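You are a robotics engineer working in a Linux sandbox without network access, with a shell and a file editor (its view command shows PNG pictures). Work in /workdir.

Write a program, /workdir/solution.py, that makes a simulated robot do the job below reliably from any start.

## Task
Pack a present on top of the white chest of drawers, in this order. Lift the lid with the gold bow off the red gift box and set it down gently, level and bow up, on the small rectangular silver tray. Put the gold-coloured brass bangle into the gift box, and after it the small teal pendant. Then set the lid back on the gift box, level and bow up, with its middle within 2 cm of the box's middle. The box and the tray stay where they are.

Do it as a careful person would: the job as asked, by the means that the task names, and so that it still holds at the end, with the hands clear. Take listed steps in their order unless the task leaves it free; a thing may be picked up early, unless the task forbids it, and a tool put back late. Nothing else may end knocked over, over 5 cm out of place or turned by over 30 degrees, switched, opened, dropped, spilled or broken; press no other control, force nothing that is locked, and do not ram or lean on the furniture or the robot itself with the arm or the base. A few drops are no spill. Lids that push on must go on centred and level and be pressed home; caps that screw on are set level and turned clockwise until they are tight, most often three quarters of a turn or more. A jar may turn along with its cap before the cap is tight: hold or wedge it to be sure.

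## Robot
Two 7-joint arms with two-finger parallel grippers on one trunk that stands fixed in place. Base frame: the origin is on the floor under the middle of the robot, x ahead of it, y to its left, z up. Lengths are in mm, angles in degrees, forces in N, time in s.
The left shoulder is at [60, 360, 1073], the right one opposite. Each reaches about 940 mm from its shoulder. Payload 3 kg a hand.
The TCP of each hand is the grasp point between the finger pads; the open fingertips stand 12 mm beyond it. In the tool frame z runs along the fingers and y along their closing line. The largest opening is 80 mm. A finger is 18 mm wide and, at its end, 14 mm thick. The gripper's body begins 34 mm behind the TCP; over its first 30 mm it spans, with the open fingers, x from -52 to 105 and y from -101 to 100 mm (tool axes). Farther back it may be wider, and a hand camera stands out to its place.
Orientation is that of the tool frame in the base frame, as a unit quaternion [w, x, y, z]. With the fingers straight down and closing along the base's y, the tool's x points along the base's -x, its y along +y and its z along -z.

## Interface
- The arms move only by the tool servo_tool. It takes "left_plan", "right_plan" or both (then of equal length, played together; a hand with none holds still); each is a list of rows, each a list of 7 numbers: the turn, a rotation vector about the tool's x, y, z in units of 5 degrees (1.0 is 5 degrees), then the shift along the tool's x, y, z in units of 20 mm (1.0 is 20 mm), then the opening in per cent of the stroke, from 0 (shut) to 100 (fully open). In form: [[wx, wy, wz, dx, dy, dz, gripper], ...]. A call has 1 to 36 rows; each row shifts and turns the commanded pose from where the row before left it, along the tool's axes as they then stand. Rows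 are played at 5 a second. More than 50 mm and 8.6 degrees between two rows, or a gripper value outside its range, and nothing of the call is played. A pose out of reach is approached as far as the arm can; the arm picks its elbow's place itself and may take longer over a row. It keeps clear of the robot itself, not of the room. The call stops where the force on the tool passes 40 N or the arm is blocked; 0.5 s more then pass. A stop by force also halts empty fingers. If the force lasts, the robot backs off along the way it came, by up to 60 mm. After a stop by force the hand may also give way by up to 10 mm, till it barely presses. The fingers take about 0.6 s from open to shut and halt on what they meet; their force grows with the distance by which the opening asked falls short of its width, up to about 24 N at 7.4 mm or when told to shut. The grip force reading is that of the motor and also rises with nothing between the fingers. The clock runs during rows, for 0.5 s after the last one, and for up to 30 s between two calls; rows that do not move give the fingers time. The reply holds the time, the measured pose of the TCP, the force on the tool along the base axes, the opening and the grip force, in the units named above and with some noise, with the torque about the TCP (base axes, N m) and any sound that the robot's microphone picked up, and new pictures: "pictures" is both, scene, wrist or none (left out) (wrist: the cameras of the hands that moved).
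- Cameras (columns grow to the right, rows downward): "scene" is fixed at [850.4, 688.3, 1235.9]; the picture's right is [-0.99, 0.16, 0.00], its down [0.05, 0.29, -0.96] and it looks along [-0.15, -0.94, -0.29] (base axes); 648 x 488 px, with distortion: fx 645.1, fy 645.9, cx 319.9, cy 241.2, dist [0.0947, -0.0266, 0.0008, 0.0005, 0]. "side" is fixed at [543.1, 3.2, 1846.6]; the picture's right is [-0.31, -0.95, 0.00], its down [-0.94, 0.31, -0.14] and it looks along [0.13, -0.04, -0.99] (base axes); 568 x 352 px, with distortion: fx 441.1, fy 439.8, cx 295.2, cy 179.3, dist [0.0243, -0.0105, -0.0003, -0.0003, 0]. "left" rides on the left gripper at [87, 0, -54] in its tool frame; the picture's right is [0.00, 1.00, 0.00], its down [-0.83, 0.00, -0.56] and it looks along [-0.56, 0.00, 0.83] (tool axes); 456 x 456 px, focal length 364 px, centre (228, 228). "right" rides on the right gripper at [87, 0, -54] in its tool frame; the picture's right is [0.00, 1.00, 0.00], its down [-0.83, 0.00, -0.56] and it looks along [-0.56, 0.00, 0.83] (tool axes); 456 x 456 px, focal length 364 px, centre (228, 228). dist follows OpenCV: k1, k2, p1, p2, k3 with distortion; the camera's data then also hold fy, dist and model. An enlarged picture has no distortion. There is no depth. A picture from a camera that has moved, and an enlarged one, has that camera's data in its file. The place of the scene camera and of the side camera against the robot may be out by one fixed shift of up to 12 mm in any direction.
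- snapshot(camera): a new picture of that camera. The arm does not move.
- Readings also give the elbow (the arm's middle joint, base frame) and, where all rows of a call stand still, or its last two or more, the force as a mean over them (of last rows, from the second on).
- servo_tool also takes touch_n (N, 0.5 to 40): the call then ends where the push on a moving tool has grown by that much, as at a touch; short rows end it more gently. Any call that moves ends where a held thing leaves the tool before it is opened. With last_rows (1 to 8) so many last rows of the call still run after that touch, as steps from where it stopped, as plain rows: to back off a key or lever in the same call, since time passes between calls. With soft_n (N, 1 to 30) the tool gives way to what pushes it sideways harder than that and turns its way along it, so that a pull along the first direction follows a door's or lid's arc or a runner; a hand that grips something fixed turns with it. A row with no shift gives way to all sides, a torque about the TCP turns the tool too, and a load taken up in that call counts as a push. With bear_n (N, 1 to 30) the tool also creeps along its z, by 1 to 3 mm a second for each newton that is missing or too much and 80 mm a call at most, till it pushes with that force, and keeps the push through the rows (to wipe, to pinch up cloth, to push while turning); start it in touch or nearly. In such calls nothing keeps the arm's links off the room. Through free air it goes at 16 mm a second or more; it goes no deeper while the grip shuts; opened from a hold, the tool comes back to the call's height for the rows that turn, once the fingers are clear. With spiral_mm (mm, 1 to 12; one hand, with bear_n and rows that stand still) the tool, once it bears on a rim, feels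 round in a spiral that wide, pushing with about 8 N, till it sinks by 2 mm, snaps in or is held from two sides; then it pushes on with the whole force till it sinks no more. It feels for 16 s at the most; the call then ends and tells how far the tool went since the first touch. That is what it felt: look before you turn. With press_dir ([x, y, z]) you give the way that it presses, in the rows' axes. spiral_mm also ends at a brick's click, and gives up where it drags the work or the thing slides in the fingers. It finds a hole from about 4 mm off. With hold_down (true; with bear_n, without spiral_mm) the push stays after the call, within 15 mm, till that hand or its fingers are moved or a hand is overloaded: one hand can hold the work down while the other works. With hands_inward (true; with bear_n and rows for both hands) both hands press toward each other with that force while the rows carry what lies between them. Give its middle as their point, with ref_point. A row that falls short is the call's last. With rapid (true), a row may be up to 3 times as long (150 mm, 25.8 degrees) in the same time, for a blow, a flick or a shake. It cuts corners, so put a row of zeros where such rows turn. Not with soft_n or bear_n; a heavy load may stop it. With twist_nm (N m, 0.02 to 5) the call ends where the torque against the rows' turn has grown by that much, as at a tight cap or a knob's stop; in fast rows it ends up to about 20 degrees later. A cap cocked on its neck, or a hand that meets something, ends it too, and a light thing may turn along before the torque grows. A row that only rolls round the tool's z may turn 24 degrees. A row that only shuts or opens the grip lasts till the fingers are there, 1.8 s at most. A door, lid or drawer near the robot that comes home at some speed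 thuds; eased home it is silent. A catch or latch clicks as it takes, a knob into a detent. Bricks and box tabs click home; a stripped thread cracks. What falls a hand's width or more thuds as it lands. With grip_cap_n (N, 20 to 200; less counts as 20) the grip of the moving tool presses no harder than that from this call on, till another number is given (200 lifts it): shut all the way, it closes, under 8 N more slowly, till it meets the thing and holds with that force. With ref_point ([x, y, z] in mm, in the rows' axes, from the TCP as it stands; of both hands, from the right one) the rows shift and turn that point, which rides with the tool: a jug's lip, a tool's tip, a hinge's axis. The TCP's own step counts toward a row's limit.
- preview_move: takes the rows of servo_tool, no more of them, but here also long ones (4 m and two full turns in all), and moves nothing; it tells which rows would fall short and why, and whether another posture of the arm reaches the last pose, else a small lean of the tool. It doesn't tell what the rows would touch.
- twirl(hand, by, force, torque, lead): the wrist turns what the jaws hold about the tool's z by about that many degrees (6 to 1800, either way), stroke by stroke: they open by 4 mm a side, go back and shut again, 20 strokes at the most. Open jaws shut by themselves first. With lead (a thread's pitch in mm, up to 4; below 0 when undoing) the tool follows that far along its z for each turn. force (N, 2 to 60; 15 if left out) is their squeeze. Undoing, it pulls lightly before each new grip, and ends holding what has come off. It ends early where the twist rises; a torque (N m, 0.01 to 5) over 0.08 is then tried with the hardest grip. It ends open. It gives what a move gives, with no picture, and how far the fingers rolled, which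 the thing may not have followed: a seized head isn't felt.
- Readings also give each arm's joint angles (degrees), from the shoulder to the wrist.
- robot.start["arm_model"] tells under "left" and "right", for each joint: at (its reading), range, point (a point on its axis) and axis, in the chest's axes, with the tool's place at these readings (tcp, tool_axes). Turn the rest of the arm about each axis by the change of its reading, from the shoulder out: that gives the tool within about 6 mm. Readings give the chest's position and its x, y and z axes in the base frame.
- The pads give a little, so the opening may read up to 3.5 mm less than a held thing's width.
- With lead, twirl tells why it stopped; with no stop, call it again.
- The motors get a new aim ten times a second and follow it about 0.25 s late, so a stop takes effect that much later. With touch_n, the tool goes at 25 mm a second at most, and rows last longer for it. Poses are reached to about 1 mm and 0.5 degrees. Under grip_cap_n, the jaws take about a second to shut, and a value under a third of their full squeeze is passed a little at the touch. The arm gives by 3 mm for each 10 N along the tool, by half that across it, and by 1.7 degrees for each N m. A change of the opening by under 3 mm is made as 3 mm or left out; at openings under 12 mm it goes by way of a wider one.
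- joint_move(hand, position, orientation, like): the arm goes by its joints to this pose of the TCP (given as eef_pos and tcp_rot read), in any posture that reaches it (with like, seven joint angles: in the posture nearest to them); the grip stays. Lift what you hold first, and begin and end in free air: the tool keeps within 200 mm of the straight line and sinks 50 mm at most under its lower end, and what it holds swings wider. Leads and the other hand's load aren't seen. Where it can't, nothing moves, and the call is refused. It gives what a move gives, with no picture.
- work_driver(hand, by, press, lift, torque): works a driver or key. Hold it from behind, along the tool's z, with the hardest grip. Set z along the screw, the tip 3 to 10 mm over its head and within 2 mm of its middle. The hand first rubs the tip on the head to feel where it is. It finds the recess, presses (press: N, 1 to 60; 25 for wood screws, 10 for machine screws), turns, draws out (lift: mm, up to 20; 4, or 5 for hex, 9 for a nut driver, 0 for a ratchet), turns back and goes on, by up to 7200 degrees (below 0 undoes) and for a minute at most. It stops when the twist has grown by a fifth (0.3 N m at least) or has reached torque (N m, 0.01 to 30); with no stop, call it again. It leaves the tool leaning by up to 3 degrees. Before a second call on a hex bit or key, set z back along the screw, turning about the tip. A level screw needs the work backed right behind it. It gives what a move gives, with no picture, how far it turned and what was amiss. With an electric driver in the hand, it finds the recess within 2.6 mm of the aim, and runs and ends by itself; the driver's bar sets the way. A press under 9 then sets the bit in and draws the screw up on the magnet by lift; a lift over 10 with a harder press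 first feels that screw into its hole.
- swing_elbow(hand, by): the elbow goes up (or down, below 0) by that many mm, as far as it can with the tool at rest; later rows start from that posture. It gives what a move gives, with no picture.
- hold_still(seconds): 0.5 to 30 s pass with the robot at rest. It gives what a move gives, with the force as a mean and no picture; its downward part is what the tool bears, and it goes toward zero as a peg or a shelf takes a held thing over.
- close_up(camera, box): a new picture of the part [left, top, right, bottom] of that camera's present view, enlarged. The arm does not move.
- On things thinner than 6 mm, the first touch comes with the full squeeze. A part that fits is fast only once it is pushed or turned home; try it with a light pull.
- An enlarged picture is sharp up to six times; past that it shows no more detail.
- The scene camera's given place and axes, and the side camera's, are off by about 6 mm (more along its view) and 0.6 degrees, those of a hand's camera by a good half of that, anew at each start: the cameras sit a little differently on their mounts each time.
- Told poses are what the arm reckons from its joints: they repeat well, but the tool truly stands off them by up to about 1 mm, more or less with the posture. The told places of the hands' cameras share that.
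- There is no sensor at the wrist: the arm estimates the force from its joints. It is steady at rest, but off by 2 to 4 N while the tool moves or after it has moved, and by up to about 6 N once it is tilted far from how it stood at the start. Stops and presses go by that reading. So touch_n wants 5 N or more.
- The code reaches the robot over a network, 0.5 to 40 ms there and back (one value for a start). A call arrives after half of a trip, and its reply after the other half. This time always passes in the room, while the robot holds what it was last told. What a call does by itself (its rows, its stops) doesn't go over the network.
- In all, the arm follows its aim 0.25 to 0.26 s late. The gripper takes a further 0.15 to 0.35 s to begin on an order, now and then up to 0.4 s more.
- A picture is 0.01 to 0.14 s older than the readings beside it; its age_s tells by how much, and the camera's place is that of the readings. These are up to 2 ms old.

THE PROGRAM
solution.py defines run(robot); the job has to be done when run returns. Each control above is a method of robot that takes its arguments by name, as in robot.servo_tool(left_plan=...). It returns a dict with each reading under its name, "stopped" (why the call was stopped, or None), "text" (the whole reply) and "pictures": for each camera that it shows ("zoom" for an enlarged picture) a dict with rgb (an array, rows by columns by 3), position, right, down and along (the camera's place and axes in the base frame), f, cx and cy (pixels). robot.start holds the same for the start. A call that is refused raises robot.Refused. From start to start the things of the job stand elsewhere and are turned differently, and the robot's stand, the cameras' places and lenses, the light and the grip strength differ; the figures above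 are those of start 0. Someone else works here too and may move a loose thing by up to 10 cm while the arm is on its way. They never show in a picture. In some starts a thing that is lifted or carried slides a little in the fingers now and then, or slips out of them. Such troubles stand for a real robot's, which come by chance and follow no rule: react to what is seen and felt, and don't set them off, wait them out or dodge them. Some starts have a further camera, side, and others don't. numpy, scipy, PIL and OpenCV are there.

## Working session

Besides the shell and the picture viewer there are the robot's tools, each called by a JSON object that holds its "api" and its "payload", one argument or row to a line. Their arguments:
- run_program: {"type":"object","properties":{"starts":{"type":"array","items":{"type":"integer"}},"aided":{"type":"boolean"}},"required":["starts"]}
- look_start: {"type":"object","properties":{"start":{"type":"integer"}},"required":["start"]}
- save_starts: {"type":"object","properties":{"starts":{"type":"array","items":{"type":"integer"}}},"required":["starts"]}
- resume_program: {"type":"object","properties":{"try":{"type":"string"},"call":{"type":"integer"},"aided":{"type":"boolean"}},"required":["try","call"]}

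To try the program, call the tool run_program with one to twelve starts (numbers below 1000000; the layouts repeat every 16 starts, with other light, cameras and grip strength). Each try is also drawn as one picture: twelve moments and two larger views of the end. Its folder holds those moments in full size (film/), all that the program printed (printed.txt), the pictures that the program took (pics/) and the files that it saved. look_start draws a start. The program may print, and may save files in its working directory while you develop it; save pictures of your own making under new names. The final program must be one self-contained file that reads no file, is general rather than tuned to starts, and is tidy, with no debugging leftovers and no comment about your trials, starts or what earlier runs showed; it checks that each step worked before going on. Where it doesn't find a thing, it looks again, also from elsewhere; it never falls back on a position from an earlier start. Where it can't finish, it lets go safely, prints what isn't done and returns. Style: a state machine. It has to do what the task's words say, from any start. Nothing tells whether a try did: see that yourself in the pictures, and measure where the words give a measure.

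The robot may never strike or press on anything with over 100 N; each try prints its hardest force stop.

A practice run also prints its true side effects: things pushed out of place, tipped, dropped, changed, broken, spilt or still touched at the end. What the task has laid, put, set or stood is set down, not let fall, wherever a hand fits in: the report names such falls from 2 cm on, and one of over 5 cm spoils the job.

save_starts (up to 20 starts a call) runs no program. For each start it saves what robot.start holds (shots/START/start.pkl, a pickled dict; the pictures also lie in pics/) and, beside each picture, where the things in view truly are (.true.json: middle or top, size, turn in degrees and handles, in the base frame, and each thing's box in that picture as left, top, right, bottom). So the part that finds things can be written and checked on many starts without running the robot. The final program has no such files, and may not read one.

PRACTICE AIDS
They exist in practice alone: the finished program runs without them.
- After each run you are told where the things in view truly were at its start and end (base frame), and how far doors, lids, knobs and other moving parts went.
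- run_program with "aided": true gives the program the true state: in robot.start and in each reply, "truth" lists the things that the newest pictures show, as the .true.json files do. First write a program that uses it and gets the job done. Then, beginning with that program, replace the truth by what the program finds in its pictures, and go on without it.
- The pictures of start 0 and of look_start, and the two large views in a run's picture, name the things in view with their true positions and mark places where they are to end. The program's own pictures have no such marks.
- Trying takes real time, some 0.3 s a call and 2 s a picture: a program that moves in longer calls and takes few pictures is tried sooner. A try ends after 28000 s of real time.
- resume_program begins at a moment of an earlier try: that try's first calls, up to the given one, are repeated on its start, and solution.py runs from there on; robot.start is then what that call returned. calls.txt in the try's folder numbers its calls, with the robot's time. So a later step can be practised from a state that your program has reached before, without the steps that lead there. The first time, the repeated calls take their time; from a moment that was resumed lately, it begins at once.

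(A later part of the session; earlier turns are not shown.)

```bash
cd /workdir; cat src/g_job.py
```

```text
# ---------------------------------------------------------------- the job

STEPS = (("lid", "tray"), ("bangle", "box"), ("pendant", "box"), ("lid", "box"))
STEP_NAMES = ("the lid onto the tray", "the bangle into the box", "the pendant into the box", "the lid onto the box")
MOST_TRIES, MOST_MISSES, MOST_STATES = 10, 4, 250


def parked(hand):
    return Pose([560, SIDE[hand.name] * 450, TOP + 290], leaning(0, 35))


def survey_poses(hand):
    return [Pose([650, SIDE[hand.name] * y, TOP + 385], leaning(0, 45)) for y in (450, 260, 70)]


class Packer:
    """The state machine. Each state is a method that gives the next state, or None at the end."""

    def __init__(self, robot):
        self.robot = robot
        self.hands = [Hand(robot, name) for name in HANDS]
        self.hand = None        # the hand that is out over the top
        self.scene = None
        self.step = self.tries = self.searches = self.misses = 0
        self.plan = None
        self.held = None        # the pose of the thing in the hand, in the tool's frame
        self.gripped = None     # that pose as the fingers shut
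        self.taken_from = None

    @property
    def name(self):
        return STEPS[self.step][0]

    @property
    def target(self):
        return STEPS[self.step][1]

    def run(self):
        state = self.unfold
        for _ in range(MOST_STATES):
            try:
                state = state()
            except (Setback, self.robot.Refused) as why:
                print("Setback:", why)
                state = self.recover
            if state is None:
                return
        self.give_up()

    # ------------------------------------------------------------ states

    def unfold(self):
        """Turns both cameras to the far side, outward round, and finds where they truly sit."""
        for hand in self.hands:
            side = SIDE[hand.name]
            hand.move(Pose([580, side * 300, TOP + 320], leaning(90 * side, 0)))
            hand.move(Pose([600, side * 380, TOP + 340], leaning(0, 15)))
            hand.easy_posture = hand.joints
        return self.survey

    def survey(self):
        """Pictures the whole top from above and finds the things and the clutter on it."""
        self.use(None)
        views = []
        for hand in self.hands:
            own = []
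            hand.set_fingers(STROKE)
            for pose in survey_poses(hand):
                hand.move(pose)
                own.append(hand.look())
            hand.move(parked(hand))
            if self.scene is None:
                hand.mount = calibrate([hand.first_view, *own])
            views += own
        scene = self.scene = self.scene or Scene(views)
        if "box" in scene.poses and not scene.holds("box", "lid"):
            scene.locate_box(views, 150)
        for name in ("tray", "lid", "bangle", "pendant"):
            covered = name == "tray" and scene.holds("tray", "lid") or name != "lid" and scene.holds("box", name)
            if not covered and not scene.locate(name, views):
                scene.poses.pop(name, None)
        self.note_closed_box()
        scene.map_clutter(views)
        return self.choose

    def choose(self):
        """Picks the step that is due, and a hand and grip for it."""
        scene, step = self.scene, self.due_step()
        if step == len(STEPS):
            return self.finish
        if step != self.step:
            self.step, self.tries, self.searches = step, 0, 0
        self.tries += 1
        if self.tries > MOST_TRIES:
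            return self.give_up
        if self.name not in scene.poses or self.target not in scene.poses:
            return self.search
        self.plan = best_transfer(scene, self.hands, self.name, self.target, self.hand)
        if self.name == "bangle" and (self.plan is None or self.plan.score < 6):
            drag = best_drag(scene, self.hands)
            if drag and (self.plan is None or drag.score > self.plan.score + 12):
                self.plan = drag
        if self.plan is None:
            print("No clear way to take the", self.name)
            self.tries += 3
            return self.survey
        return self.approach

    def approach(self):
        """Looks at the thing from near by, and again from right over it."""
        self.use(self.plan.hand)
        self.hand.set_fingers(self.plan.opening)
        for close in (False, True):
            before = self.scene.poses[self.name]
            tool = before @ self.plan.grip
            if close:
                self.travel(tool.moved(UP * (lift_at(self.scene, before.p) if self.plan.shift is None else HOOK_LIFT)))
            else:
                self.travel_to_best(vantages(tool, 45, 55))
            closed = self.scene.holds("box", "lid")
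            pose = self.scene.locate(self.name, [self.hand.look()], 140)
            if pose is None:
                return self.search
            if closed and self.step == 0:
                self.scene.poses["box"] = level(*pose.p[:2], TOP, pose.yaw)
            if apart(pose.p, before.p) > 12 or np.linalg.norm(turn_of(pose.R @ before.R.T)) > 16:
                return self.choose
        return self.grasp if self.plan.shift is None else self.draw_nearer

    def draw_nearer(self):
        """Hooks a fingertip into the bangle and slides it to where it can be gripped."""
        self.reach_down()
        self.hand.move(self.hand.pose.moved(self.plan.shift), SLOW)
        self.hand.move(self.hand.pose.moved(-3 * self.plan.shift / np.linalg.norm(self.plan.shift)), SLOW)
        self.scene.poses["bangle"] = self.scene.poses["bangle"].moved(self.plan.shift)
        self.hand.rise(HOOK_LIFT)
        return self.choose

    def grasp(self):
        """Grips the thing and lifts it just clear."""
        hand, pose, grip = self.hand, self.scene.poses[self.name], GRIPS[self.name]
        self.reach_down()
        hand.set_fingers(grip.squeeze)
        if not -4 < hand.opening - grip.width < (10 if self.name == "pendant" else 5):
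            hand.set_fingers(grip.entry)
            raise Setback(f"the fingers missed the {self.name}")
        self.taken_from, self.misses = pose, 0
        self.held = self.gripped = hand.pose.inverse() @ pose
        hand.rise(lift_at(self.scene, pose.p))
        return self.carry if self.still_held(hand.look()) else self.recover

    def carry(self):
        """Brings the thing to just short of its target, and looks at both."""
        place, before = self.placement(), self.scene.poses[self.target]
        if place is None or self.misses > MOST_MISSES:
            return self.put_back
        back = {"lid": 95, "bangle": 80, "pendant": 60}[self.name]
        self.travel_to_best(vantages(place.tool, back, CARRY_HEIGHT - (place.tool @ self.held).p[2]))
        view = self.hand.look()
        if not self.still_held(view):
            return self.recover
        if np.linalg.norm(self.held.p - self.gripped.p) > 8 and self.spot_beneath():
            return self.regrip
        view = view.without((self.hand.pose @ self.held)(BODIES[self.name]))
        if self.target == "tray":
            return self.put_back if self.tries < 4 and tray_is_gone(before, view) else self.set_down
        pose = self.scene.locate_box([view], 140)
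        if pose is None:
            return self.put_back
        return self.carry if apart(pose.p, before.p) > 15 else self.set_down

    def regrip(self):
        """Sets a thing that has slid far in the fingers down on the top, to take it anew."""
        print("The", self.name, "has slid in the fingers")
        self.hand.lower(self.spot_beneath().tool, 5.0)
        self.let_go()
        return self.check

    def set_down(self):
        """Lowers the thing onto its seat, and lets go only if it got there."""
        hand = self.hand
        for close in (False, True):
            place = self.placement()
            if place is None:
                return self.put_back
            over = place.tool.moved(UP * lift_at(self.scene, (place.tool @ self.held).p))
            if close:
                hand.move(over, SLOW)
            else:
                self.travel(over, touched_at(self.target))
                if not self.still_held(hand.look()):
                    return self.recover
        touched = hand.lower(place.tool, 0.0 if self.name == "pendant" else 5.0)
        if hand.pose.p[2] - place.tool.p[2] > {"lid": 5.0, "bangle": 15.0, "pendant": 11.0}[self.name]:
            raise Setback(f"the {self.name} stopped short of its seat")
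        if self.target == "tray" and not touched and self.tries < 4:
            return self.put_back
        self.let_go()
        return self.check

    def check(self):
        """Looks whether the thing lies where it was put."""
        self.travel_to_best(vantages(self.hand.pose, 45, 20))
        view = self.hand.look()
        if self.name != "lid":
            self.scene.locate_box([view], 30)
        return self.choose if self.scene.locate(self.name, [view], 140) else self.search

    def put_back(self):
        """Returns the thing to where it came from, so as to look at everything anew."""
        self.return_thing()
        return self.survey

    def recover(self):
        """After a setback: gets clear, and goes on with the thing in the hand or looks for it."""
        self.tries += 1
        if self.scene is None or self.tries > MOST_TRIES + 4:
            return self.give_up
        if self.hand is None:
            return self.survey
        hand = self.hand
        if self.held is not None and self.still_held(hand.look()):
            hand.rise(float(np.clip(CARRY_HEIGHT - (hand.pose @ self.held).p[2], 0, self.lift())))
            self.misses += 1
            return self.carry
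        if self.held is not None:
            print("Lost the", self.name)
            last = hand.pose @ self.held
            self.scene.poses[self.name] = level(*last.p[:2], TOP, last.yaw)
            self.held = None
            hand.set_fingers(GRIPS[self.name].entry)
        hand.rise(float(np.clip(TOP + 90 - hand.pose.p[2], 0, self.lift())))
        return self.search

    def search(self):
        """Looks for a missing thing: where it was, then from above, then closely all over the top."""
        scene = self.scene
        name = self.name if self.target in scene.poses or self.name not in scene.poses else self.target
        self.searches += 1
        if name in scene.poses and self.peer(name, scene.poses[name].p):
            self.searches = 0
            return self.choose
        if self.searches == 1:
            return self.survey
        places = [scene.poses[other].p for other in ("box", "tray") if other in scene.poses]
        places += [np.array([scene.front + x, scene.middle + y, TOP])
                   for y in (0, -170, 170, -340, 340) for x in (90, 230, 370)]
        scene.poses.pop(name, None)
        if any(self.peer(name, place) for place in places):
            self.searches = 0
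            self.note_closed_box()
            return self.choose
        print("Can't find the", name)
        return self.give_up

    def finish(self):
        self.use(None)
        print("The present is packed.")

    def give_up(self):
        """Sets down what is held, withdraws and tells what is left."""
        for action in (self.return_thing, self.let_go, lambda: self.use(None)):
            try:
                action()
            except (Setback, self.robot.Refused) as why:
                print("Setback:", why)
        print("Not done:", "; ".join(STEP_NAMES[self.step:]))

    # ------------------------------------------------------------ what the states share

    def due_step(self):
        """The first step whose result is not there. The lid's stay on the tray counts once it was seen."""
        holds = self.scene.holds
        if self.step == 0 and not holds("tray", "lid"):
            return 0
        due = next((k for k in (1, 2, 3) if not holds(STEPS[k][1], STEPS[k][0])), len(STEPS))
        return 0 if due < 3 and holds("box", "lid") else due

    def note_closed_box(self):
        """At the outset the box is hidden under its lid."""
        poses = self.scene.poses
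        if "box" not in poses and "lid" in poses:
            poses["box"] = level(*poses["lid"].p[:2], TOP, poses["lid"].yaw)
            poses["lid"] = poses["box"].moved(UP * LID_SEAT)

    def use(self, hand):
        """Parks the hand that is out, unless it is the one wanted."""
        if self.hand not in (None, hand):
            self.travel(Pose([640, SIDE[self.hand.name] * 260, TOP + 230], leaning(0, 35)))
            back, self.hand = self.hand, None
            back.move(parked(back))
            back.unwind()
        self.hand = hand

    def space(self, touched=()):
        return Space(self.scene, self.hand.opening, touched, self.held and (self.name, self.held))

    def travel(self, goal, touched=()):
        hand = self.hand
        way = self.space(touched).route(hand.arm, hand.joints, hand.pose, goal)
        if way is None:
            raise Setback("no clear way")
        for pose in way:
            hand.move(pose, FAST if self.held is None else CAREFUL)

    def travel_to_best(self, options):
        station = self.space().best(self.hand.arm, self.hand.joints, options)
        if station is None:
            raise Setback("no clear place to look from")
        self.travel(station.tool)

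    def peer(self, name, place):
        """Looks closely at a place with the hand that gets there best. Tells whether the thing showed."""
        space, stations = Space(self.scene, STROKE), []
        for hand in self.hands:
            bearing = heading_of(place - hand.arm.shoulder)
            options = [(Pose([*place[:2], TOP + height] - back * toward(bearing + swerve), leaning(bearing + swerve, lean)),
                        0.2 * (110 - height) + 0.2 * abs(back - 40) - 8 * (hand is self.hand))
                       for swerve, lean, height, back in product((0, -25), (30, 40), (110, 90), (40, 90))]
            stations.append((space.best(hand.arm, hand.joints, options), hand))
        station, hand = max(stations, key=lambda item: item[0].score if item[0] else -np.inf)
        if station is None:
            return False
        self.use(hand)
        self.travel(station.tool)
        hand.set_fingers(STROKE)
        return self.scene.locate(name, [hand.look()]) is not None

    def reach_down(self):
        """Lowers the fingers to the planned grip. For the flat pendant they feel for the surface under it."""
        hand, tool = self.hand, self.scene.poses[self.name] @ self.plan.grip
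        hand.move(tool.at_height(hand.pose.p[2]), SLOW)
        touched = hand.lower(tool, 5.0 if self.name == "pendant" else 0.0)
        if hand.pose.p[2] - tool.p[2] > 2.5:
            raise Setback(f"the fingers met something over the {self.name}")
        if touched:
            hand.rise(DISC_GRIP)

    def still_held(self, view):
        """Whether the thing shows in the fingers; notes how it sits there now."""
        hand = self.hand
        if abs(hand.opening - hand.asked) < 4:
            return False
        edges, spread = bangle_edges, (4, 4, 4, 4, 4, 5)
        if self.name == "lid":
            edges, view = held_lid_edges, view.without(self.scene.poses["box"](BOX_SHAPE))
        elif self.name == "pendant":
            edges, spread = pendant_back_edges if self.scene.face_down else pendant_edges, (4, 4, 1, 0.02, 0.02, 0.02)
        pose, share, _ = fit_thing(edges, hand.pose @ self.held, [view], spread)
        if share < 0.75:
            wide = fit_thing(edges, pose, [view], 2.5 * np.array(spread), (30, 22, 16, 12, 8, 5, 3, 2, 2))
            pose, share, _ = max((pose, share, 0), wide, key=lambda fit: fit[1])
        if share > 0.35:
            self.held = hand.pose.inverse() @ pose
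        return True

    def lift(self):
        return lift_at(self.scene, [*self.hand.pose.p[:2], TOP + BOX_FLOOR])

    def placement(self):
        """Where to let go at the target. After each miss the aim is a little farther or nearer."""
        place = best_place(self.scene, self.hand.arm, self.hand.joints, self.name, self.held, self.target)
        nudge = (0, 1.0, -1.0, 2.0, -2.0)[self.misses % 5]
        return place and place._replace(tool=place.tool.moved(nudge * toward(tool_heading(place.tool))))

    def spot_beneath(self):
        """The station at which the held thing stands on the top right under it, if that is clear."""
        pose = self.hand.pose @ self.held
        tool = level(*pose.p[:2], TOP, pose.yaw) @ self.held.inverse()
        return self.space().best(self.hand.arm, self.hand.joints, [(tool, 0)])

    def return_thing(self):
        if self.held is not None:
            tool = self.taken_from @ self.held.inverse()
            self.travel(tool.moved(UP * lift_at(self.scene, self.taken_from.p)), ("box", "tray"))
            self.hand.lower(tool, 5.0)
            self.let_go()

    def let_go(self):
        """Frees the thing and lifts the fingers off it. Inside the bangle they have little room to open."""
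        if self.held is None:
            return
        hand = self.hand
        self.scene.poses[self.name], self.held = hand.pose @ self.held, None
        if self.name == "pendant":
            hand.set_fingers(hand.opening + 5)
            hand.rise(3.0)
            hand.set_fingers(15.0)
        else:
            hand.set_fingers(GRIPS[self.name].entry)
        hand.rise(lift_at(self.scene, self.scene.poses[self.name].p))


def run(robot):
    Packer(robot).run()
```

```bash
cd /workdir; cat src/b_see.py
```

```text
# ---------------------------------------------------------------- pictures

CELL = 2.0
PLAN_X, PLAN_Y = np.arange(460.0, 1140.0, CELL), np.arange(-640.0, 640.0, CELL)
MOUNT = Pose([87.0, 0.0, -54.0], np.array([[0, 1, 0], [-0.8271, 0, -0.5621], [-0.5621, 0, 0.8271]]).T)


def ramp(values, low, high):
    return np.clip((values - low) / (high - low), 0, 1).astype(np.float32)


def sample(image, uv):
    """The image's values at the pixels uv, which have the shape (rows, columns, 2)."""
    return cv2.remap(image, uv.astype(np.float32), None, cv2.INTER_LINEAR, borderMode=cv2.BORDER_CONSTANT)


def blank(image, uv, border):
    """Clears the convex hull of the pixels uv, and a border round it."""
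    hull = cv2.convexHull(np.round(np.clip(uv, -5000, 5000)).astype(np.int32))
    cv2.fillConvexPoly(image, hull, 0)
    cv2.polylines(image, [hull], True, 0, 2 * border + 1)


class View:
    """A hand camera's picture. Each colour has a mask from 0 to 1 and a shade that is linear in light."""

    def __init__(self, picture, tool, opening, mount=MOUNT):
        self.tool, self.opening = tool, opening
        self.f, self.centre = picture["f"], np.array([picture["cx"], picture["cy"]]) - 0.5
        rgb = cv2.GaussianBlur(np.asarray(picture["rgb"], np.float32), (0, 0), 0.7)
        r, g, b = cv2.split(rgb / self._white(rgb))
        high, low = np.maximum(np.maximum(r, g), b), np.minimum(np.minimum(r, g), b)
        self.light = (r + g + b) / 3
        red = ramp((r - np.maximum(g, b)) / (r + 0.05), 0.25, 0.55)
        gold = ramp((np.minimum(r, g) - b) / (g + 0.05), 0.12, 0.42)
        teal = ramp((g - r - np.maximum(b - 1.25 * g, 0)) / (g + 0.05), 0.12, 0.4)
        dark = 1 - ramp(self.light, 0.3, 0.6)
        self.mask = {"red": red, "gold": gold, "teal": teal, "dark": dark,
                     "rim": ramp((r - g) / (r + 0.05), 0.05, 0.45) * (1 - gold),
                     "wrap": ramp((r - b) / (r + 0.05), 0.2, 0.55), "ribbon": gold,
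                     "thing": np.maximum(ramp((high - low) / (high + 0.05), 0.15, 0.35),
                                         1 - ramp(self.light, 0.3, 0.5))}
        self.shade = {"rim": r - g, "gold": r - b, "wrap": r - b, "ribbon": g - b, "teal": g - r, "dark": -self.light}
        self.aim(mount)

    @staticmethod
    def _white(rgb):
        """The colour of the white top: the usual colour of the light, nearly grey pixels."""
        pixels = rgb[::4, ::4].reshape(-1, 3)
        grey = pixels[pixels.min(1) >= 0.62 * pixels.max(1)]
        grey = grey if len(grey) > 200 else pixels
        light = grey.sum(1)
        return np.maximum(np.median(grey[light >= 0.6 * np.percentile(light, 90)], 0), 1)

    def aim(self, mount):
        """Sets the camera on this mount and marks the pixels that the fingers leave free."""
        self.camera = self.tool @ mount
        self.free = np.ones(self.light.shape, np.float32)
        inner = self.opening / 2
        tip = corners((-FINGER_HALF, FINGER_HALF), (inner, inner + FINGER_THICK), (PAD_BACK, FINGER_TIP))
        root = np.vstack([corners((-10, 10), (inner + 8, inner + FINGER_THICK), (PAD_BACK,)),
                          corners((-12, 12), (inner + 10, inner + 27), (-22, -34))])
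        for part, side in product((tip, root), (1, -1)):
            blank(self.free, self.project(self.tool(part * [1, side, 1])), 3)

    def without(self, points):
        """This view with the convex body round the points out of sight."""
        view = copy(self)
        view.free = self.free.copy()
        blank(view.free, self.project(points), 3)
        return view

    def project(self, points, camera=None):
        camera = camera or self.camera
        local = (points - camera.p) @ camera.R
        return self.centre + self.f * local[..., :2] / np.maximum(local[..., 2:], 1.0)

    def plan_to_picture(self, z):
        """The homography from (column, row) of the plan at height z to the picture."""
        lens = np.array([[self.f, 0, self.centre[0]], [0, self.f, self.centre[1]], [0, 0, 1]])
        origin = np.array([PLAN_X[0], PLAN_Y[0], z]) - self.camera.p
        return lens @ self.camera.R.T @ np.column_stack([[0, CELL, 0], [CELL, 0, 0], origin])

    def plan(self, image, z):
        """An image of this view as it lies on the level plane at height z: rows are x, columns y."""
        scale = CELL * self.f / max(self.camera.p[2] - z, 1.0)
        if scale > 2.2 and image.dtype == np.float32:
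            image = cv2.GaussianBlur(image, (0, 0), min(0.35 * scale, 4.0))
        return cv2.warpPerspective(image, self.plan_to_picture(z), (len(PLAN_Y), len(PLAN_X)),
                                   flags=cv2.INTER_LINEAR | cv2.WARP_INVERSE_MAP)

    def values(self, image, points):
        """An image's values at those of the points that are in sight."""
        uv = self.project(points)[None]
        return sample(image, uv)[sample(self.free, uv) > 0.9]


# ---------------------------------------------------------------- fitting outlines to edges

class Edge(namedtuple("Edge", "points normals colour")):
    """Points of a body at which a colour ends, with the picture's directions that lead out of it."""

    def where(self, keep):
        return Edge(self.points[keep], self.normals[keep], self.colour)


def outline(vertices, uv, colour, spacing=5.0, hole=False):
    """Points on the outline of a convex body whose vertices lie at uv, with normals away from colour."""
    ring = cv2.convexHull(uv.astype(np.float32), returnPoints=False).ravel()
    ring = np.append(ring, ring[0])
    sides = np.diff(uv[ring], axis=0)
    run = np.concatenate([[0], np.cumsum(np.linalg.norm(sides, axis=1))])
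    at = np.linspace(0, run[-1], int(np.clip(run[-1] / spacing, 24, 160)), endpoint=False) + 1e-3
    k = np.searchsorted(run, at) - 1
    length = (run[k + 1] - run[k])[:, None]
    points = vertices[ring[k]] + (vertices[ring[k + 1]] - vertices[ring[k]]) * (at - run[k])[:, None] / length
    normals = sides[k, ::-1] * [1, -1] / length
    return Edge(points, -normals if hole else normals, colour)


def find_edges(view, colour, uv, normals, reach):
    """How far along each normal the colour ends, and whether it clearly does."""
    t = np.arange(-reach - 3, reach + 3.1, 0.5)
    line = uv[:, None] + t[:, None] * normals[:, None]
    mask, shade = sample(view.mask[colour], line), sample(view.shade[colour], line)
    drop = (mask[:, :-6] - mask[:, 6:]) * (sample(view.free, line)[:, 3:-3] > 0.9)
    best = 3 + np.argmax((drop * np.exp(-0.5 * (t[3:-3] / (reach + 1)) ** 2))[:, 3:-3], 1)
    rows = np.arange(len(uv))[:, None]
    near = best[:, None] + 3 + np.arange(-4, 5)
    slope = np.maximum(shade[rows, near - 1] - shade[rows, near + 1], 1e-4) ** 2
    return (slope * t[near]).sum(1) / slope.sum(1), drop[rows[:, 0], best] > 0.22


def nudged(pose, step):
    return Pose(pose.p + step[:3], turn(step[3:]) @ pose.R)


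def fit_pose(pose, views, edges_of, project, spread, reaches):
    """Moves pose until its edges lie on those in the views; spread tells how far it is likely to be off.

    Gives the pose, the share of the edge points in sight that agree with it, and the share in sight.
    """
    first, spread = pose, np.array(spread, float)
    agreed = in_sight = 0.0
    for reach in reaches:
        rows, gaps, seen, most = [], [], 0, 0.0
        for view in views:
            count = total = 0
            for edge in edges_of(view, pose):
                uv = project(view, pose, edge.points)
                free = sample(view.free, uv[None])[0] > 0.9 if len(uv) else np.zeros(0, bool)
                total, count = total + len(uv), count + free.sum()
                if not free.any():
                    continue
                points, normals, uv = edge.points[free], edge.normals[free], uv[free]
                gap, clear = find_edges(view, edge.colour, uv, normals, reach)
                slopes = [((project(view, nudged(pose, 0.1 * unit), points) - uv) * normals).sum(1) / 0.1
                          for unit in np.eye(6)]
                rows.append(np.array(slopes).T[clear])
                gaps.append(gap[clear])
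            seen, most = seen + count, max(most, count / max(total, 1))
        if sum(map(len, gaps)) < 12:
            return pose, 0.0, most
        J, gap = np.vstack(rows), np.concatenate(gaps)
        drift = np.concatenate([pose.p - first.p, turn_of(pose.R @ first.R.T)])
        step, scale = np.zeros(6), max(0.6, reach / 4)
        for _ in range(6):
            weight = 0.25 / scale ** 2 / (1 + ((gap - J @ step) / scale) ** 2)
            step = np.linalg.solve(J.T @ (J * weight[:, None]) + np.diag(spread ** -2),
                                   J.T @ (weight * gap) - drift / spread ** 2)
        pose = nudged(pose, step)
        agreed, in_sight = float(np.sum(np.abs(gap - J @ step) < 1.5) / seen), most
    return pose, agreed, in_sight


def pad_edges(view, mount):
    """The outlines of both dark finger pads but for their grooved inner faces."""
    edges = []
    for side in (1, -1):
        inner = view.opening / 2
        pad = np.array([(x, side * y, z) for x, z in PAD_PROFILE for y in (inner, inner + PAD_THICK)])
        edge = outline(pad, view.project(pad, mount), "dark", 3.0)
        edges.append(edge.where(np.abs(edge.points[:, 1]) > inner + 2))
    return edges


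def calibrate(views):
    """Finds where a hand's camera truly sits from the finger pads in its pictures."""
    def contrast(mount, edges):
        total = 0.0
        for view, edge in edges:
            uv = view.project(edge.points, mount)
            sides = sample(view.mask["dark"], np.stack([uv - 3 * edge.normals, uv + 3 * edge.normals]))
            total += np.sum(sides[0] - sides[1])
        return total

    for view in views:
        view.free[:] = 1
    edges = [(view, edge) for view in views for edge in pad_edges(view, MOUNT)]
    shifts = np.arange(-9, 9.1, 1.5)
    rough = max((MOUNT.moved(MOUNT.R @ shift) for shift in product(shifts, shifts, shifts[::2])),
                key=lambda mount: contrast(mount, edges))
    mount, agreed, _ = fit_pose(rough, views, pad_edges, lambda view, m, points: view.project(points, m),
                                (4, 4, 4, 0.1, 0.1, 0.1), (6, 4, 3, 2))
    mount = mount if agreed > 0.3 else MOUNT
    for view in views:
        view.aim(mount)
    return mount


# ---------------------------------------------------------------- the things' looks

def rounded_square(half, radius, z):
    arc = circle(radius, z, 16)
    centres = [(1, 1), (-1, 1), (-1, -1), (1, -1)]
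    return np.vstack([arc[np.arange(4 * k, 4 * k + 5) % 16] + np.array([*centre, 0]) * (half - radius)
                      for k, centre in enumerate(centres)])


LID_SHAPE = np.vstack([rounded_square(LID_HALF, LID_ROUND, 0.0)] + [
    rounded_square(LID_HALF - inset, LID_ROUND - inset, LID_HEIGHT - drop)
    for inset, drop in (LID_BEVEL * (1 - toward(angle)[:2]) for angle in (0, 22, 45, 67, 90))])
RIBBON = corners((-RIBBON_HALF, RIBBON_HALF), (-40, 40), (LID_HEIGHT + 0.4,))
LOOPS = np.array([(along * x, y, z) for along in (1, -1) for y in (-9.5, 9.5) for x, z in
                  ((30, KNOT_TOP + 1), (46, 46), (46, LID_HEIGHT))]) @ turn(UP * LOOP_TURN).T
LID_FACE = corners(np.linspace(-36, 36, 9), np.linspace(-36, 36, 9), (LID_HEIGHT,))
LOOP_RIMS = np.array([(along * x, y, z) for along in (1, -1) for y in (-7, 7) for x, z in
                      ((24, 50.5), (29, 51), (34, 50), (39, 47.5), (43, 44))]) @ turn(UP * LOOP_TURN).T
BOX_SHAPE = np.vstack([rounded_square(BOX_HALF, 2.5, z) for z in (0.0, BOX_HEIGHT - 0.5)])
BOX_MOUTH = rounded_square(BOX_INSIDE, 0.5, BOX_HEIGHT)
RING_SHAPE = np.vstack([circle(RING_OUTSIDE - 1.2 * u * u, RING_HEIGHT * (1 + u) / 2)
                        for u in (-1, -0.5, 0, 0.5, 1)])
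EYE = circle(3.2, DISC_HEIGHT / 2, 12) + [EYE_REACH - 4.2, 0, 0]
DISC_SHAPE = np.vstack([circle(DISC_RADIUS, z, 32) for z in (0.0, DISC_HEIGHT)])
DISC_FACE = circle(FACE_RADIUS, DISC_HEIGHT - 1, 32)


def lid_edges(view, pose):
    return [outline(LID_SHAPE, view.project(pose(LID_SHAPE)), "wrap")]


def within(uv, others):
    """Which of the pixels uv lie in the convex hull of the others."""
    hull = cv2.convexHull(others.astype(np.float32))
    return np.array([cv2.pointPolygonTest(hull, (float(u), float(v)), False) > 0 for u, v in uv], bool)


def held_lid_edges(view, pose):
    """The red parts of the lid's outline and the ribbon's edges, where the bow's loops don't hide them."""
    body = outline(LID_SHAPE, view.project(pose(LID_SHAPE)), "rim")
    ribbon = outline(RIBBON, view.project(pose(RIBBON)), "ribbon")
    edges = body.where(np.abs(body.points[:, 0]) > RIBBON_HALF + 2), ribbon.where(np.abs(ribbon.points[:, 1]) < 39.5)
    return [edge.where(~within(view.project(pose(edge.points)), view.project(pose(LOOPS)))) for edge in edges]


def box_edges(view, pose):
    return [outline(BOX_SHAPE, view.project(pose(BOX_SHAPE)), "rim"),
            outline(BOX_MOUTH, view.project(pose(BOX_MOUTH)), "rim", hole=True)]


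def bangle_edges(view, pose):
    """The outer outline, and the hole: what the two inner rims leave open of each other."""
    edges = [outline(RING_SHAPE, view.project(pose(RING_SHAPE)), "gold", 4.0)]
    rims = [circle(RING_INSIDE, z) for z in (0.0, RING_HEIGHT)]
    for rim, other in (rims, rims[::-1]):
        edge = outline(rim, view.project(pose(rim)), "gold", 4.0, hole=True)
        edges.append(edge.where(within(view.project(pose(edge.points)), view.project(pose(other)))))
    return edges


def pendant_edges(view, pose):
    return [outline(DISC_FACE, view.project(pose(DISC_FACE)), "teal", 3.0)]


def pendant_back_edges(view, pose):
    return [outline(DISC_SHAPE, view.project(pose(DISC_SHAPE)), "gold", 3.0)]


def band(inner, outer):
    """A ring-shaped kernel for the plan."""
    r = np.arange(-int(outer / CELL), int(outer / CELL) + 1) * CELL
    radius = np.hypot(*np.meshgrid(r, r))
    return ((radius >= inner) & (radius <= outer)).astype(np.float32)


# cues: (colour, kernel, weight), which add up to a rough score on the plan at each of the heights over
# the top; tests: (colour, points, least share, most share); spread: how far a rough pose may be off.
Looks = namedtuple("Looks", "edges cues least face heights yaws tests spread")
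LOOSE, LEVEL, LYING = (10, 10, 10, 8, 8, 15), (10, 10, 6, 0.02, 0.02, 15), (10, 10, 0.4, 0.02, 0.02, 15)
LOOKS = {
    "lid": Looks(lid_edges, [("red", band(20, 44), 1.0), ("gold", band(0, 12), 0.4)], 0.6, LID_HEIGHT,
                 (LID_SEAT, 28.0), (0, 22, 45, 67), [("wrap", LID_FACE, 0.5, 1)], LOOSE),
    "box": Looks(box_edges, [("rim", band(38, 54), 4.0), ("red", band(0, 32), -4.0)], 0.2, BOX_HEIGHT - 4,
                 (0.0,), (0, 15, 30, 45, 60, 75), [("red", circle(25, BOX_HEIGHT), 0, 0.3)], LYING),
    "bangle": Looks(bangle_edges, [("gold", band(29, 36), 1.5), ("gold", band(0, 22), -1.0),
                                   ("gold", band(42, 48), -1.0)], 0.25, RING_HEIGHT / 2,
                    (0.0, 14.0, 30.0), (0,), [], LOOSE),
    "pendant": Looks(pendant_edges, [("teal", band(0, 10), 1.0), ("teal", band(16, 22), -2.0)], 0.4, DISC_HEIGHT,
                     (0.0, 30.0), (0,), [("teal", circle(7, DISC_HEIGHT), 0.4, 1)], LEVEL),
    "pendant's back": Looks(pendant_back_edges, [("gold", band(0, 11), 1.0), ("gold", band(17, 23), -2.0)], 0.5,
                            DISC_HEIGHT, (0.0,), (0,), [("gold", circle(7, DISC_HEIGHT), 0.5, 1),
                                                        ("gold", circle(19, DISC_HEIGHT), 0, 0.25)], LYING),
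}


def fit_thing(edges, pose, views, spread, reaches=(12, 8, 5, 3, 2, 2)):
    return fit_pose(pose, views, edges, lambda view, at, points: view.project(at(points)), spread, reaches)


def colour_share(views, colour, points):
    """How much of a colour there is at the points in sight, and how many they are."""
    values = np.concatenate([view.values(view.mask[colour], points) for view in views])
    return float(values.sum()) / max(len(values), 1), len(values)


def mean_under(image, free, kernel):
    """The mean of image under the kernel where enough of that is in sight."""
    kernel = (kernel / kernel.sum()).astype(np.float32)
    seen = cv2.filter2D(free, -1, kernel, borderType=cv2.BORDER_CONSTANT)
    return cv2.filter2D(image * free, -1, kernel, borderType=cv2.BORDER_CONSTANT) / np.maximum(seen, 0.6)


def guesses(name, views, allowed):
    """Rough places of a thing, best first."""
    looks, found = LOOKS[name], []
    for view, height in product(views, looks.heights):
        z = TOP + height + looks.face
        free = view.plan(view.free, z)
        score = allowed * sum(weight * mean_under(view.plan(view.mask[colour], z), free, kernel)
                              for colour, kernel, weight in looks.cues)
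        for _ in range(2):
            i, j = np.unravel_index(np.argmax(score), score.shape)
            if score[i, j] > looks.least:
                found.append((score[i, j], np.array([PLAN_X[i], PLAN_Y[j], TOP + height])))
            cv2.circle(score, (int(j), int(i)), 20, 0, -1)
    places = []
    for _, place in sorted(found, key=lambda item: -item[0]):
        if all(np.linalg.norm(place - other) > 12 for other in places):
            places.append(place)
    return places[:5]


def looks_right(name, pose, views):
    return (-12 < pose.p[2] - TOP < 60 and pose.tilt < 60
            and all(least <= colour_share(views, colour, pose(points))[0] <= most
                    for colour, points, least, most in LOOKS[name].tests))


def turned_to_fit(name, pose, views):
    """Turns the lid's x axis along its loops, and the pendant's toward its eye."""
    if name == "lid":
        across = pose @ level(0, 0, 0, 90)
        (gold, count), (gold_across, count_across) = (colour_share(views, "gold", option(LOOP_RIMS))
                                                      for option in (pose, across))
        return across if gold_across > gold and count_across > 0.75 * count else pose
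    if name == "pendant":
        return max((pose @ level(0, 0, 0, angle) for angle in range(0, 360, 5)),
                   key=lambda option: sum(view.values(view.shade["gold"], option(EYE)).sum() for view in views))
    return pose


def starts_for(name, views, allowed, hint):
    if hint:
        yield hint
    for place in guesses(name, views, allowed):
        yield from (level(*place, yaw) for yaw in LOOKS[name].yaws)


def find_thing(name, views, allowed, rest_at, hint=None):
    """The pose of a thing in the views, or None. It is taken to lie level at the height that rest_at gives
    for its place, unless the views speak against that."""
    looks, best, best_share = LOOKS[name], None, 0.45
    for start in starts_for(name, views, allowed, hint):
        pose, share, in_sight = fit_thing(looks.edges, start, views, looks.spread)
        rest = rest_at(pose.p)
        flat, flat_share, _ = fit_thing(looks.edges, level(*pose.p[:2], rest, pose.yaw), views, LYING, (5, 3, 2, 2))
        benefit = 0.25 if abs(rest - pose.p[2]) < 6 and pose.tilt < 6 else 0.05
        if flat_share > share - benefit and abs(flat.p[2] - rest) < 4:
            pose, share = flat.at_height(rest), max(share, flat_share)
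        if share > best_share and in_sight > 0.3 and looks_right(name, pose, views):
            best, best_share = pose, share
            if share > 0.7:
                break
    return best


TRAY_RIM_LEVEL = TOP + TRAY_HEIGHT - 2


def tray_cues(view):
    """Plans at the height of the tray's rim: where the view sees, and where it shows sharp lines or colour."""
    flat = np.log(view.plan(view.light, TRAY_RIM_LEVEL) + 0.1)
    free = cv2.erode(view.plan(view.free, TRAY_RIM_LEVEL), np.ones((3, 3)))
    busy = ramp(np.hypot(cv2.Sobel(flat, -1, 1, 0), cv2.Sobel(flat, -1, 0, 1)), 0.15, 0.9)
    colour = np.maximum(view.plan(view.mask["wrap"], TRAY_RIM_LEVEL), ramp(-flat, 0.95, 1.3))
    return np.array([free, free * busy, free * colour])


def tray_is_gone(pose, view):
    """Whether the view shows that the tray's rim is no longer where this pose has it."""
    free, busy, _ = tray_cues(view)
    points = corners(np.arange(-62, 63, 4), np.arange(-42, 43, 4), (0,))
    rim = pose(points[np.any(np.abs(points[:, :2]) == np.subtract(TRAY_HALF, 3), 1)])
    uv = ((rim[:, 1::-1] - [PLAN_Y[0], PLAN_X[0]]) / CELL)[None]
    in_sight = sample(cv2.erode(free, np.ones((5, 5))), uv) > 0.9
    return in_sight.mean() > 0.15 and sample(cv2.dilate(busy, np.ones((5, 5))), uv)[in_sight].mean() < 0.55


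def find_tray(views, allowed):
    """The tray: a rounded rectangle of its size with a busy rim and no colour inside."""
    margin = 44
    window = tuple(slice(max(k.min() - margin, 0), k.max() + margin) for k in np.nonzero(allowed))
    seen, busy, colour = (cue[window] for cue in sum(map(tray_cues, views)))
    busy, colour, free = busy / np.maximum(seen, 1), colour / np.maximum(seen, 1), np.minimum(seen, 1)
    r = np.arange(-margin, margin + 1) * CELL
    x, y = np.meshgrid(r, r, indexing="ij")
    best, best_score = None, 0.25
    for yaw in range(0, 180, 4):
        c, s, _ = toward(yaw)
        u, v = np.abs(c * x + s * y) - TRAY_HALF[0], np.abs(c * y - s * x) - TRAY_HALF[1]
        ends, sides, edge = (np.abs(u + 3) < 4) & (v < -6), (np.abs(v + 3) < 4) & (u < -6), np.maximum(u, v)
        score = allowed[window] * (np.minimum(mean_under(busy, free, ends), mean_under(busy, free, sides))
                                   - mean_under(busy, free, np.abs(edge - 9) < 3)
                                   - mean_under(colour, free, edge < -14))
        i, j = np.unravel_index(np.argmax(score), score.shape)
        if score[i, j] > best_score:
            best, best_score = level(PLAN_X[window[0]][i], PLAN_Y[window[1]][j], TOP, yaw), score[i, j]
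    return best
```

```bash
cd /workdir; cat src/c_arm.py src/d_hand.py src/e_room.py
```

```text
# ---------------------------------------------------------------- the arms' shape and reach

def beads(a, b, radius, spacing):
    """Spheres (x, y, z, radius) along a line."""
    a, b = np.array([*a, radius], float), np.array([*b, radius], float)
    return np.linspace(a, b, int(np.linalg.norm(a - b) / spacing) + 2)


def hand_spheres():
    """The gripper's body, the block and the camera beside it, and the flange."""
    parts = [beads((x, -92, z), (x, 92, z), 10, 9)
             for x, z in ((-10, -44), (10, -44), (-16, -62), (16, -62), (-20, -82), (20, -82))]
    parts += [beads((x, -25, z), (x, 25, z), 3, 6) for x in (-49, -35) for z in (-47, -64, -81)]
    parts += [beads((0, -70, -100), (0, 70, -100), 33, 20), beads((0, 0, -120), (0, 0, -160), 46, 20),
              beads((0, -62, -128), (0, 62, -128), 38, 20), beads((30, 0, -94), (85, 0, -72), 8, 9),
              beads((92, -5, -66), (92, 5, -66), 20, 10)]
    return np.vstack(parts)


def finger_spheres(opening):
    profile = [(2, 10), (12, 10), (12, -5), (24, -23), (24, -34)]
    one = np.vstack([beads((x, a[0], a[1]), (x, b[0], b[1]), 2, 4)
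                     for a, b in zip(profile, profile[1:]) for x in (-7.5, 7.5)])
    one[:, 1] += opening / 2
    return np.vstack([one, one * [1, -1, 1, 1]])


HAND_SPHERES = hand_spheres()
STRETCHED = 36.0


class Arm:
    """One arm's kinematics, from the model that the robot gives of itself."""

    def __init__(self, hand, start):
        model = start["arm_model"][hand]
        chest = Pose(start["chest position"], np.array(start["chest axes"], float).T)
        self.hand = hand
        self.zero = np.array(model["at"], float)
        self.low, self.high = np.array(model["range"], float).T
        self.points = chest(np.array(model["point"], float))
        self.axes = np.array(model["axis"], float) @ chest.R.T
        self.axes /= np.linalg.norm(self.axes, axis=1, keepdims=True)
        self.tool = chest @ Pose(model["tcp"], Rotation.from_matrix(
            np.array(model["tool_axes"], float).T).as_matrix())
        self.shoulder = self.points[0]
        self.forearm, self.wrist = self._link_spheres()

    def _link_spheres(self):
        """Forearm and wrist at the model's own joint angles. The forearm bows to the inner side."""
        centre, back = self.points[5], -self.tool.R[:, 2]
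        along = self.axes[4] * np.sign(self.axes[4] @ (centre - self.points[3]))
        inner = np.cross(along, back)
        inner *= SIDE[self.hand] / np.linalg.norm(inner)
        forearm = np.vstack([
            beads(centre + 45 * inner, centre + 66 * inner, 53, 20),
            beads(centre + 90 * inner - 30 * along, centre + 85 * inner - 130 * along, 40, 25),
            beads(centre + 55 * inner - 170 * along, centre + 25 * inner - 205 * along, 45, 25),
            beads(centre - 230 * along, centre - 330 * along, 58, 35)])
        top = self.points[6] + back * ((centre - self.points[6]) @ back)
        wrist = np.vstack([beads(centre - 15 * inner, centre + 20 * inner, 50, 20),
                           beads(centre - 12 * inner, top - 12 * inner, 48, 25),
                           beads(top - 40 * back, top + 50 * back, 48, 25)])
        return forearm, wrist

    def links(self, q):
        """How each link has moved from where the model has it."""
        moves, move = [], Pose(np.zeros(3))
        for point, axis, angle in zip(self.points, self.axes, q - self.zero):
            R = turn(axis * angle)
            move = move @ Pose(point - R @ point, R)
            moves.append(move)
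        return moves

    def solve(self, q, goal, rounds=25):
        """The joint angles nearest to q that put the tool at goal, or None. A joint at its end stays there."""
        q = np.array(q, float)
        if np.linalg.norm(goal.p - self.shoulder) > 980:
            return None
        for _ in range(rounds):
            moves = self.links(q)
            tool = moves[-1] @ self.tool
            twist = cv2.Rodrigues(goal.R @ tool.R.T)[0].ravel()
            error = np.concatenate([goal.p - tool.p, 300 * twist])
            if np.linalg.norm(error) < 0.5:
                return q if q[3] > STRETCHED else None
            axes = np.array([m.R @ a for m, a in zip(moves, self.axes)])
            points = np.array([m(p) for m, p in zip(moves, self.points)])
            J = np.vstack([np.cross(axes, tool.p - points).T, 300 * axes.T])
            for _ in range(2):
                step = np.degrees(J.T @ np.linalg.solve(J @ J.T + 20 * np.eye(6), error))
                J *= np.where(step > 0, q < self.high, q > self.low)
            q = np.clip(q + step * 25 / max(np.abs(step).max(), 25), self.low, self.high)
        return None

    def slack(self, q):
        """How far the nearest joint is from its end, the stretched elbow counting as one."""
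        return min(np.min(q - self.low) - 8, np.min(self.high - q) - 8, q[3] - STRETCHED)

    def spheres(self, q):
        moves = self.links(q)
        return np.vstack([placed(moves[4], self.forearm), placed(moves[5], self.wrist)])


def placed(pose, spheres):
    return np.column_stack([pose(spheres[:, :3]), spheres[:, 3]])


# ---------------------------------------------------------------- moving a hand

FAST, CAREFUL, SLOW = (40.0, 8.0), (20.0, 5.0), (7.0, 2.0)


class Setback(Exception):
    """A move was cut short, or there is no clear way for it."""


class Hand:
    """One arm with its gripper and its camera."""

    def __init__(self, robot, name):
        self.robot, self.name = robot, name
        self.arm = Arm(name, robot.start)
        self.mount = MOUNT
        self.asked = STROKE
        self.easy_posture = None
        self.read(robot.start)
        self.first_view = View(robot.start["pictures"][name], self.pose, self.opening)

    def read(self, reply):
        w, x, y, z = reply[self.name + "_tcp_rot"]
        self.pose = Pose(reply[self.name + "_eef_pos"], Rotation.from_quat([x, y, z, w]).as_matrix())
        self.joints = np.array(reply[self.name + "_joint angles"], float)
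        self.opening = float(reply[self.name + "_opening"])

    def play(self, poses, **options):
        """Goes through the poses, one row each, and gives the last reply."""
        rows = []
        for a, b in zip([self.pose] + poses, poses):
            step = a.inverse() @ b
            rows.append([float(v) for v in (*turn_of(step.R) / 5, *step.p / 20, 100 * self.asked / STROKE)])
        for first in range(0, len(rows), 36):
            reply = self.robot.servo_tool(**{self.name + "_plan": rows[first:first + 36]}, **options)
            self.read(reply)
            if reply["stopped"]:
                break
        return reply

    def move(self, goal, pace=FAST):
        reply = self.play(self.pose.steps_to(goal, *pace))
        if reply["stopped"]:
            raise Setback(reply["stopped"])

    def lower(self, goal, beyond=0.0):
        """Feels its way to goal and up to `beyond` lower, slowly at the end. Tells whether it touched."""
        end = goal.moved(-UP * beyond)
        near = goal.moved(UP * min(3.0, self.pose.p[2] - goal.p[2]))
        poses = self.pose.steps_to(near, 2.2, 2.0) + near.steps_to(end, 0.7, 2.0)
        return bool(self.play(poses, touch_n=6.0)["stopped"])

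    def unwind(self):
        """Brings a wound-up shoulder back to its easy posture. The tool needs free air all round."""
        if np.abs(self.joints - self.easy_posture)[[0, 2]].max() > 45:
            x, y, z, w = Rotation.from_matrix(self.pose.R).as_quat().tolist()
            self.read(self.robot.joint_move(hand=self.name, position=self.pose.p.tolist(), orientation=[w, x, y, z],
                                            like=self.easy_posture.tolist()))

    def rise(self, by):
        self.move(self.pose.moved(UP * by), SLOW)

    def set_fingers(self, opening):
        self.asked = float(np.clip(opening, 0, STROKE))
        self.play([self.pose] * 2)

    def look(self):
        picture = self.play([self.pose], pictures="wrist")["pictures"][self.name]
        return View(picture, self.pose, self.opening, self.mount)


# ---------------------------------------------------------------- the room

def find_top(views):
    """The x of the top's front edge and the y of its middle, from where its white ends."""
    total = sum(view.plan((view.light - view.mask["thing"]).clip(0, 1) * view.free, TOP) for view in views)
    seen = sum(view.plan(view.free, TOP) for view in views)
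    white = np.ma.masked_where(seen < 0.5, total / np.maximum(seen, 0.5))
    ahead = (white[4:] - white[:-4])[:120, np.abs(PLAN_Y) < 320].filled(0).mean(1)
    row = 2 + int(np.argmax(ahead))
    across = (white[:, 4:] - white[:, :-4])[row + 4:row + 60].filled(0).mean(0)
    width = int(TOP_WIDTH / CELL)
    across = ndimage.uniform_filter1d(across, 5)
    column = 2 + int(np.argmax(across[:-width] - across[width:]))
    return float(PLAN_X[row]), float(PLAN_Y[column] + TOP_WIDTH / 2)


def silhouettes(view, front, known):
    """The convex outlines of what stands in a view behind the front edge, but for the known bodies."""
    mask = ((view.mask["thing"] * view.free) > 0.5).astype(np.uint8)
    blank(mask, view.project(corners((front - 150, front), (-700, 700), (TOP,))), 4)
    for points in known:
        blank(mask, view.project(points), 5)
    filled = np.zeros_like(mask)
    for contour in cv2.findContours(mask, cv2.RETR_EXTERNAL, cv2.CHAIN_APPROX_SIMPLE)[0]:
        cv2.fillConvexPoly(filled, cv2.convexHull(contour), 1)
    return filled


def clutter_heights(views, allowed, known):
    """For each cell of the plan, how high something stands there, leaving out the known bodies.

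    A column rises while no view sees the white top through it. A wide thing would so seem tall: it is
    cut off well over the height at which it makes up most of its outline in the views.
    """
    filled = [silhouettes(view, PLAN_X[allowed.any(1)][0], known) for view in views]
    free = [(view.free > 0.9).astype(np.uint8) for view in views]
    left = [mask & seen for mask, seen in zip(filled, free)]
    column, heights, rise = allowed > 0, np.zeros(allowed.shape), 4.0
    levels, gains = np.arange(0.0, 200.0, rise), []
    for z in TOP + levels:
        seen = np.array([view.plan(mask, z) for view, mask in zip(views, free)])
        full = np.array([view.plan(mask, z) for view, mask in zip(views, filled)])
        column &= np.all(full >= seen, 0) & (np.any(seen, 0) | (z > TOP))
        solid = cv2.morphologyEx(column.astype(np.uint8), cv2.MORPH_OPEN, band(0, 8).astype(np.uint8))
        if z == TOP:
            labels, count = ndimage.label(solid)
        heights += rise * solid
        gain = sum(view.plan(mask, z) & solid for view, mask in zip(views, left))
        gains.append(ndimage.sum(gain, labels, np.arange(count + 1)))
        for view, mask in zip(views, left):
            mask &= 1 - cv2.warpPerspective(solid, view.plan_to_picture(z), mask.shape[::-1])
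    explained = np.cumsum(gains[1:], 0)
    enough = levels[1 + np.argmax(explained >= 0.6 * explained[-1], 0)]
    wide = np.bincount(labels.ravel()) * CELL ** 2 > 4000
    return np.minimum(heights, np.where(wide, 2 * enough + 4, np.inf)[labels])


def block(half_x, half_y, low, high):
    """Points that fill a cuboid."""
    return corners(*(np.linspace(a, b, int((b - a) / 5) + 2)
                     for a, b in ((-half_x, half_x), (-half_y, half_y), (low, high))))


BODIES = {
    "lid": np.vstack([block(LID_HALF, LID_HALF, 0, LID_HEIGHT),
                      block(LID_HALF, 9, LID_HEIGHT, KNOT_TOP) @ turn(UP * LOOP_TURN).T]),
    "box": block(BOX_HALF, BOX_HALF, 0, BOX_HEIGHT),
    "tray": block(*TRAY_HALF, 0, TRAY_HEIGHT),
    "bangle": np.vstack([circle(RING_OUTSIDE, z) for z in (0, RING_HEIGHT / 2, RING_HEIGHT)]),
    "pendant": np.vstack([circle(DISC_RADIUS, 0, 16), circle(DISC_RADIUS, DISC_HEIGHT, 16), EYE]),
}
SYMMETRY = {"lid": 90.0, "box": 90.0, "tray": 180.0, "bangle": 0.1, "pendant": 360.0}


class Scene:
    """What is known of the top: where it is, the poses of the things, and the clutter on it."""

    def __init__(self, views):
        self.front, self.middle = find_top(views)
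        self.on_top = np.outer((PLAN_X > self.front) & (PLAN_X < self.front + TOP_DEPTH),
                               np.abs(PLAN_Y - self.middle) < TOP_WIDTH / 2).astype(np.float32)
        self.poses, self.face_down = {}, False
        self.clutter = np.zeros((0, 3))

    def map_clutter(self, views):
        heights = clutter_heights(views, self.on_top, [pose(BODIES[name]) for name, pose in self.poses.items()])
        rows, columns, levels = np.nonzero(heights[::2, ::2, None] >= np.arange(4.0, 204.0, 4.0))
        self.clutter = np.column_stack([PLAN_X[2 * rows], PLAN_Y[2 * columns], TOP + 4.0 * (levels + 1)])

    def with_pose(self, name, pose):
        other = copy(self)
        other.poses = {**self.poses, name: pose}
        return other

    def rest(self, name, place):
        """The height at which a thing lies level at a place."""
        def over(other, half):
            pose = self.poses.get(other)
            return other != name and pose is not None and np.all(np.abs(pose.inverse()(place)[:2]) < half)

        if name == "lid":
            return TOP + (LID_SEAT if over("box", 15) else TRAY_HEIGHT if over("tray", 30) else 0)
        if name == "box":
            return TOP
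        if over("lid", LID_HALF):
            return self.poses["lid"].p[2] + LID_HEIGHT
        return TOP + (BOX_FLOOR if over("box", BOX_INSIDE) or over("tray", TRAY_HALF) else 0)

    def locate(self, name, views, radius=np.inf):
        """Looks for a thing in the views, within radius of where it was, and notes its pose. Gives that or None."""
        old = self.poses.get(name)
        allowed = self.on_top
        if old is not None:
            allowed = allowed * (np.hypot(PLAN_X[:, None] - old.p[0], PLAN_Y - old.p[1]) < radius)
        if not allowed.any():
            return None
        if name == "tray":
            pose = find_tray(views, allowed)
        else:
            pose = find_thing(name, views, allowed, lambda place: self.rest(name, place), old)
        if name == "pendant":
            self.face_down = pose is None
            pose = pose or find_thing("pendant's back", views, allowed, lambda place: self.rest(name, place))
        if pose is not None:
            period, last = SYMMETRY[name], old.yaw if old else 0.0
            pose = pose @ level(0, 0, 0, period * round(wrap(last - pose.yaw) / period))
            pose = self.poses[name] = turned_to_fit(name, pose, views)
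        return pose

    def locate_box(self, views, radius):
        """Looks for the open box; what is packed in it moves along, and is looked for as well."""
        before = self.poses["box"]
        packed = [name for name in ("bangle", "pendant") if self.holds("box", name)]
        pose = self.locate("box", views, radius)
        for name in packed if pose else ():
            self.poses[name] = self.poses[name].moved(pose.p - before.p)
            self.locate(name, views, 25)
        return pose

    def holds(self, target, name):
        """Whether a thing, as last seen, is where it belongs on or in its target."""
        if name not in self.poses or target not in self.poses:
            return False
        pose, off = self.poses[name], apart(self.poses[name].p, self.poses[target].p)
        height = pose.p[2] - TOP
        if target == "tray":
            return off < 18 and pose.tilt < 7 and abs(height - TRAY_HEIGHT) < 6
        if name == "lid":
            return off < 10 and pose.tilt < 4 and height < LID_SEAT + 6
        if name == "bangle":
            return off < 12 and pose.tilt < 15 and height < BOX_FLOOR + 9
        return off < BOX_INSIDE and height < BOX_HEIGHT - 8

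    def tree(self, without):
        bodies = [pose(BODIES[name]) for name, pose in self.poses.items() if name not in without]
        return cKDTree(np.vstack([self.clutter, *bodies, np.zeros((1, 3))]), balanced_tree=False)
```

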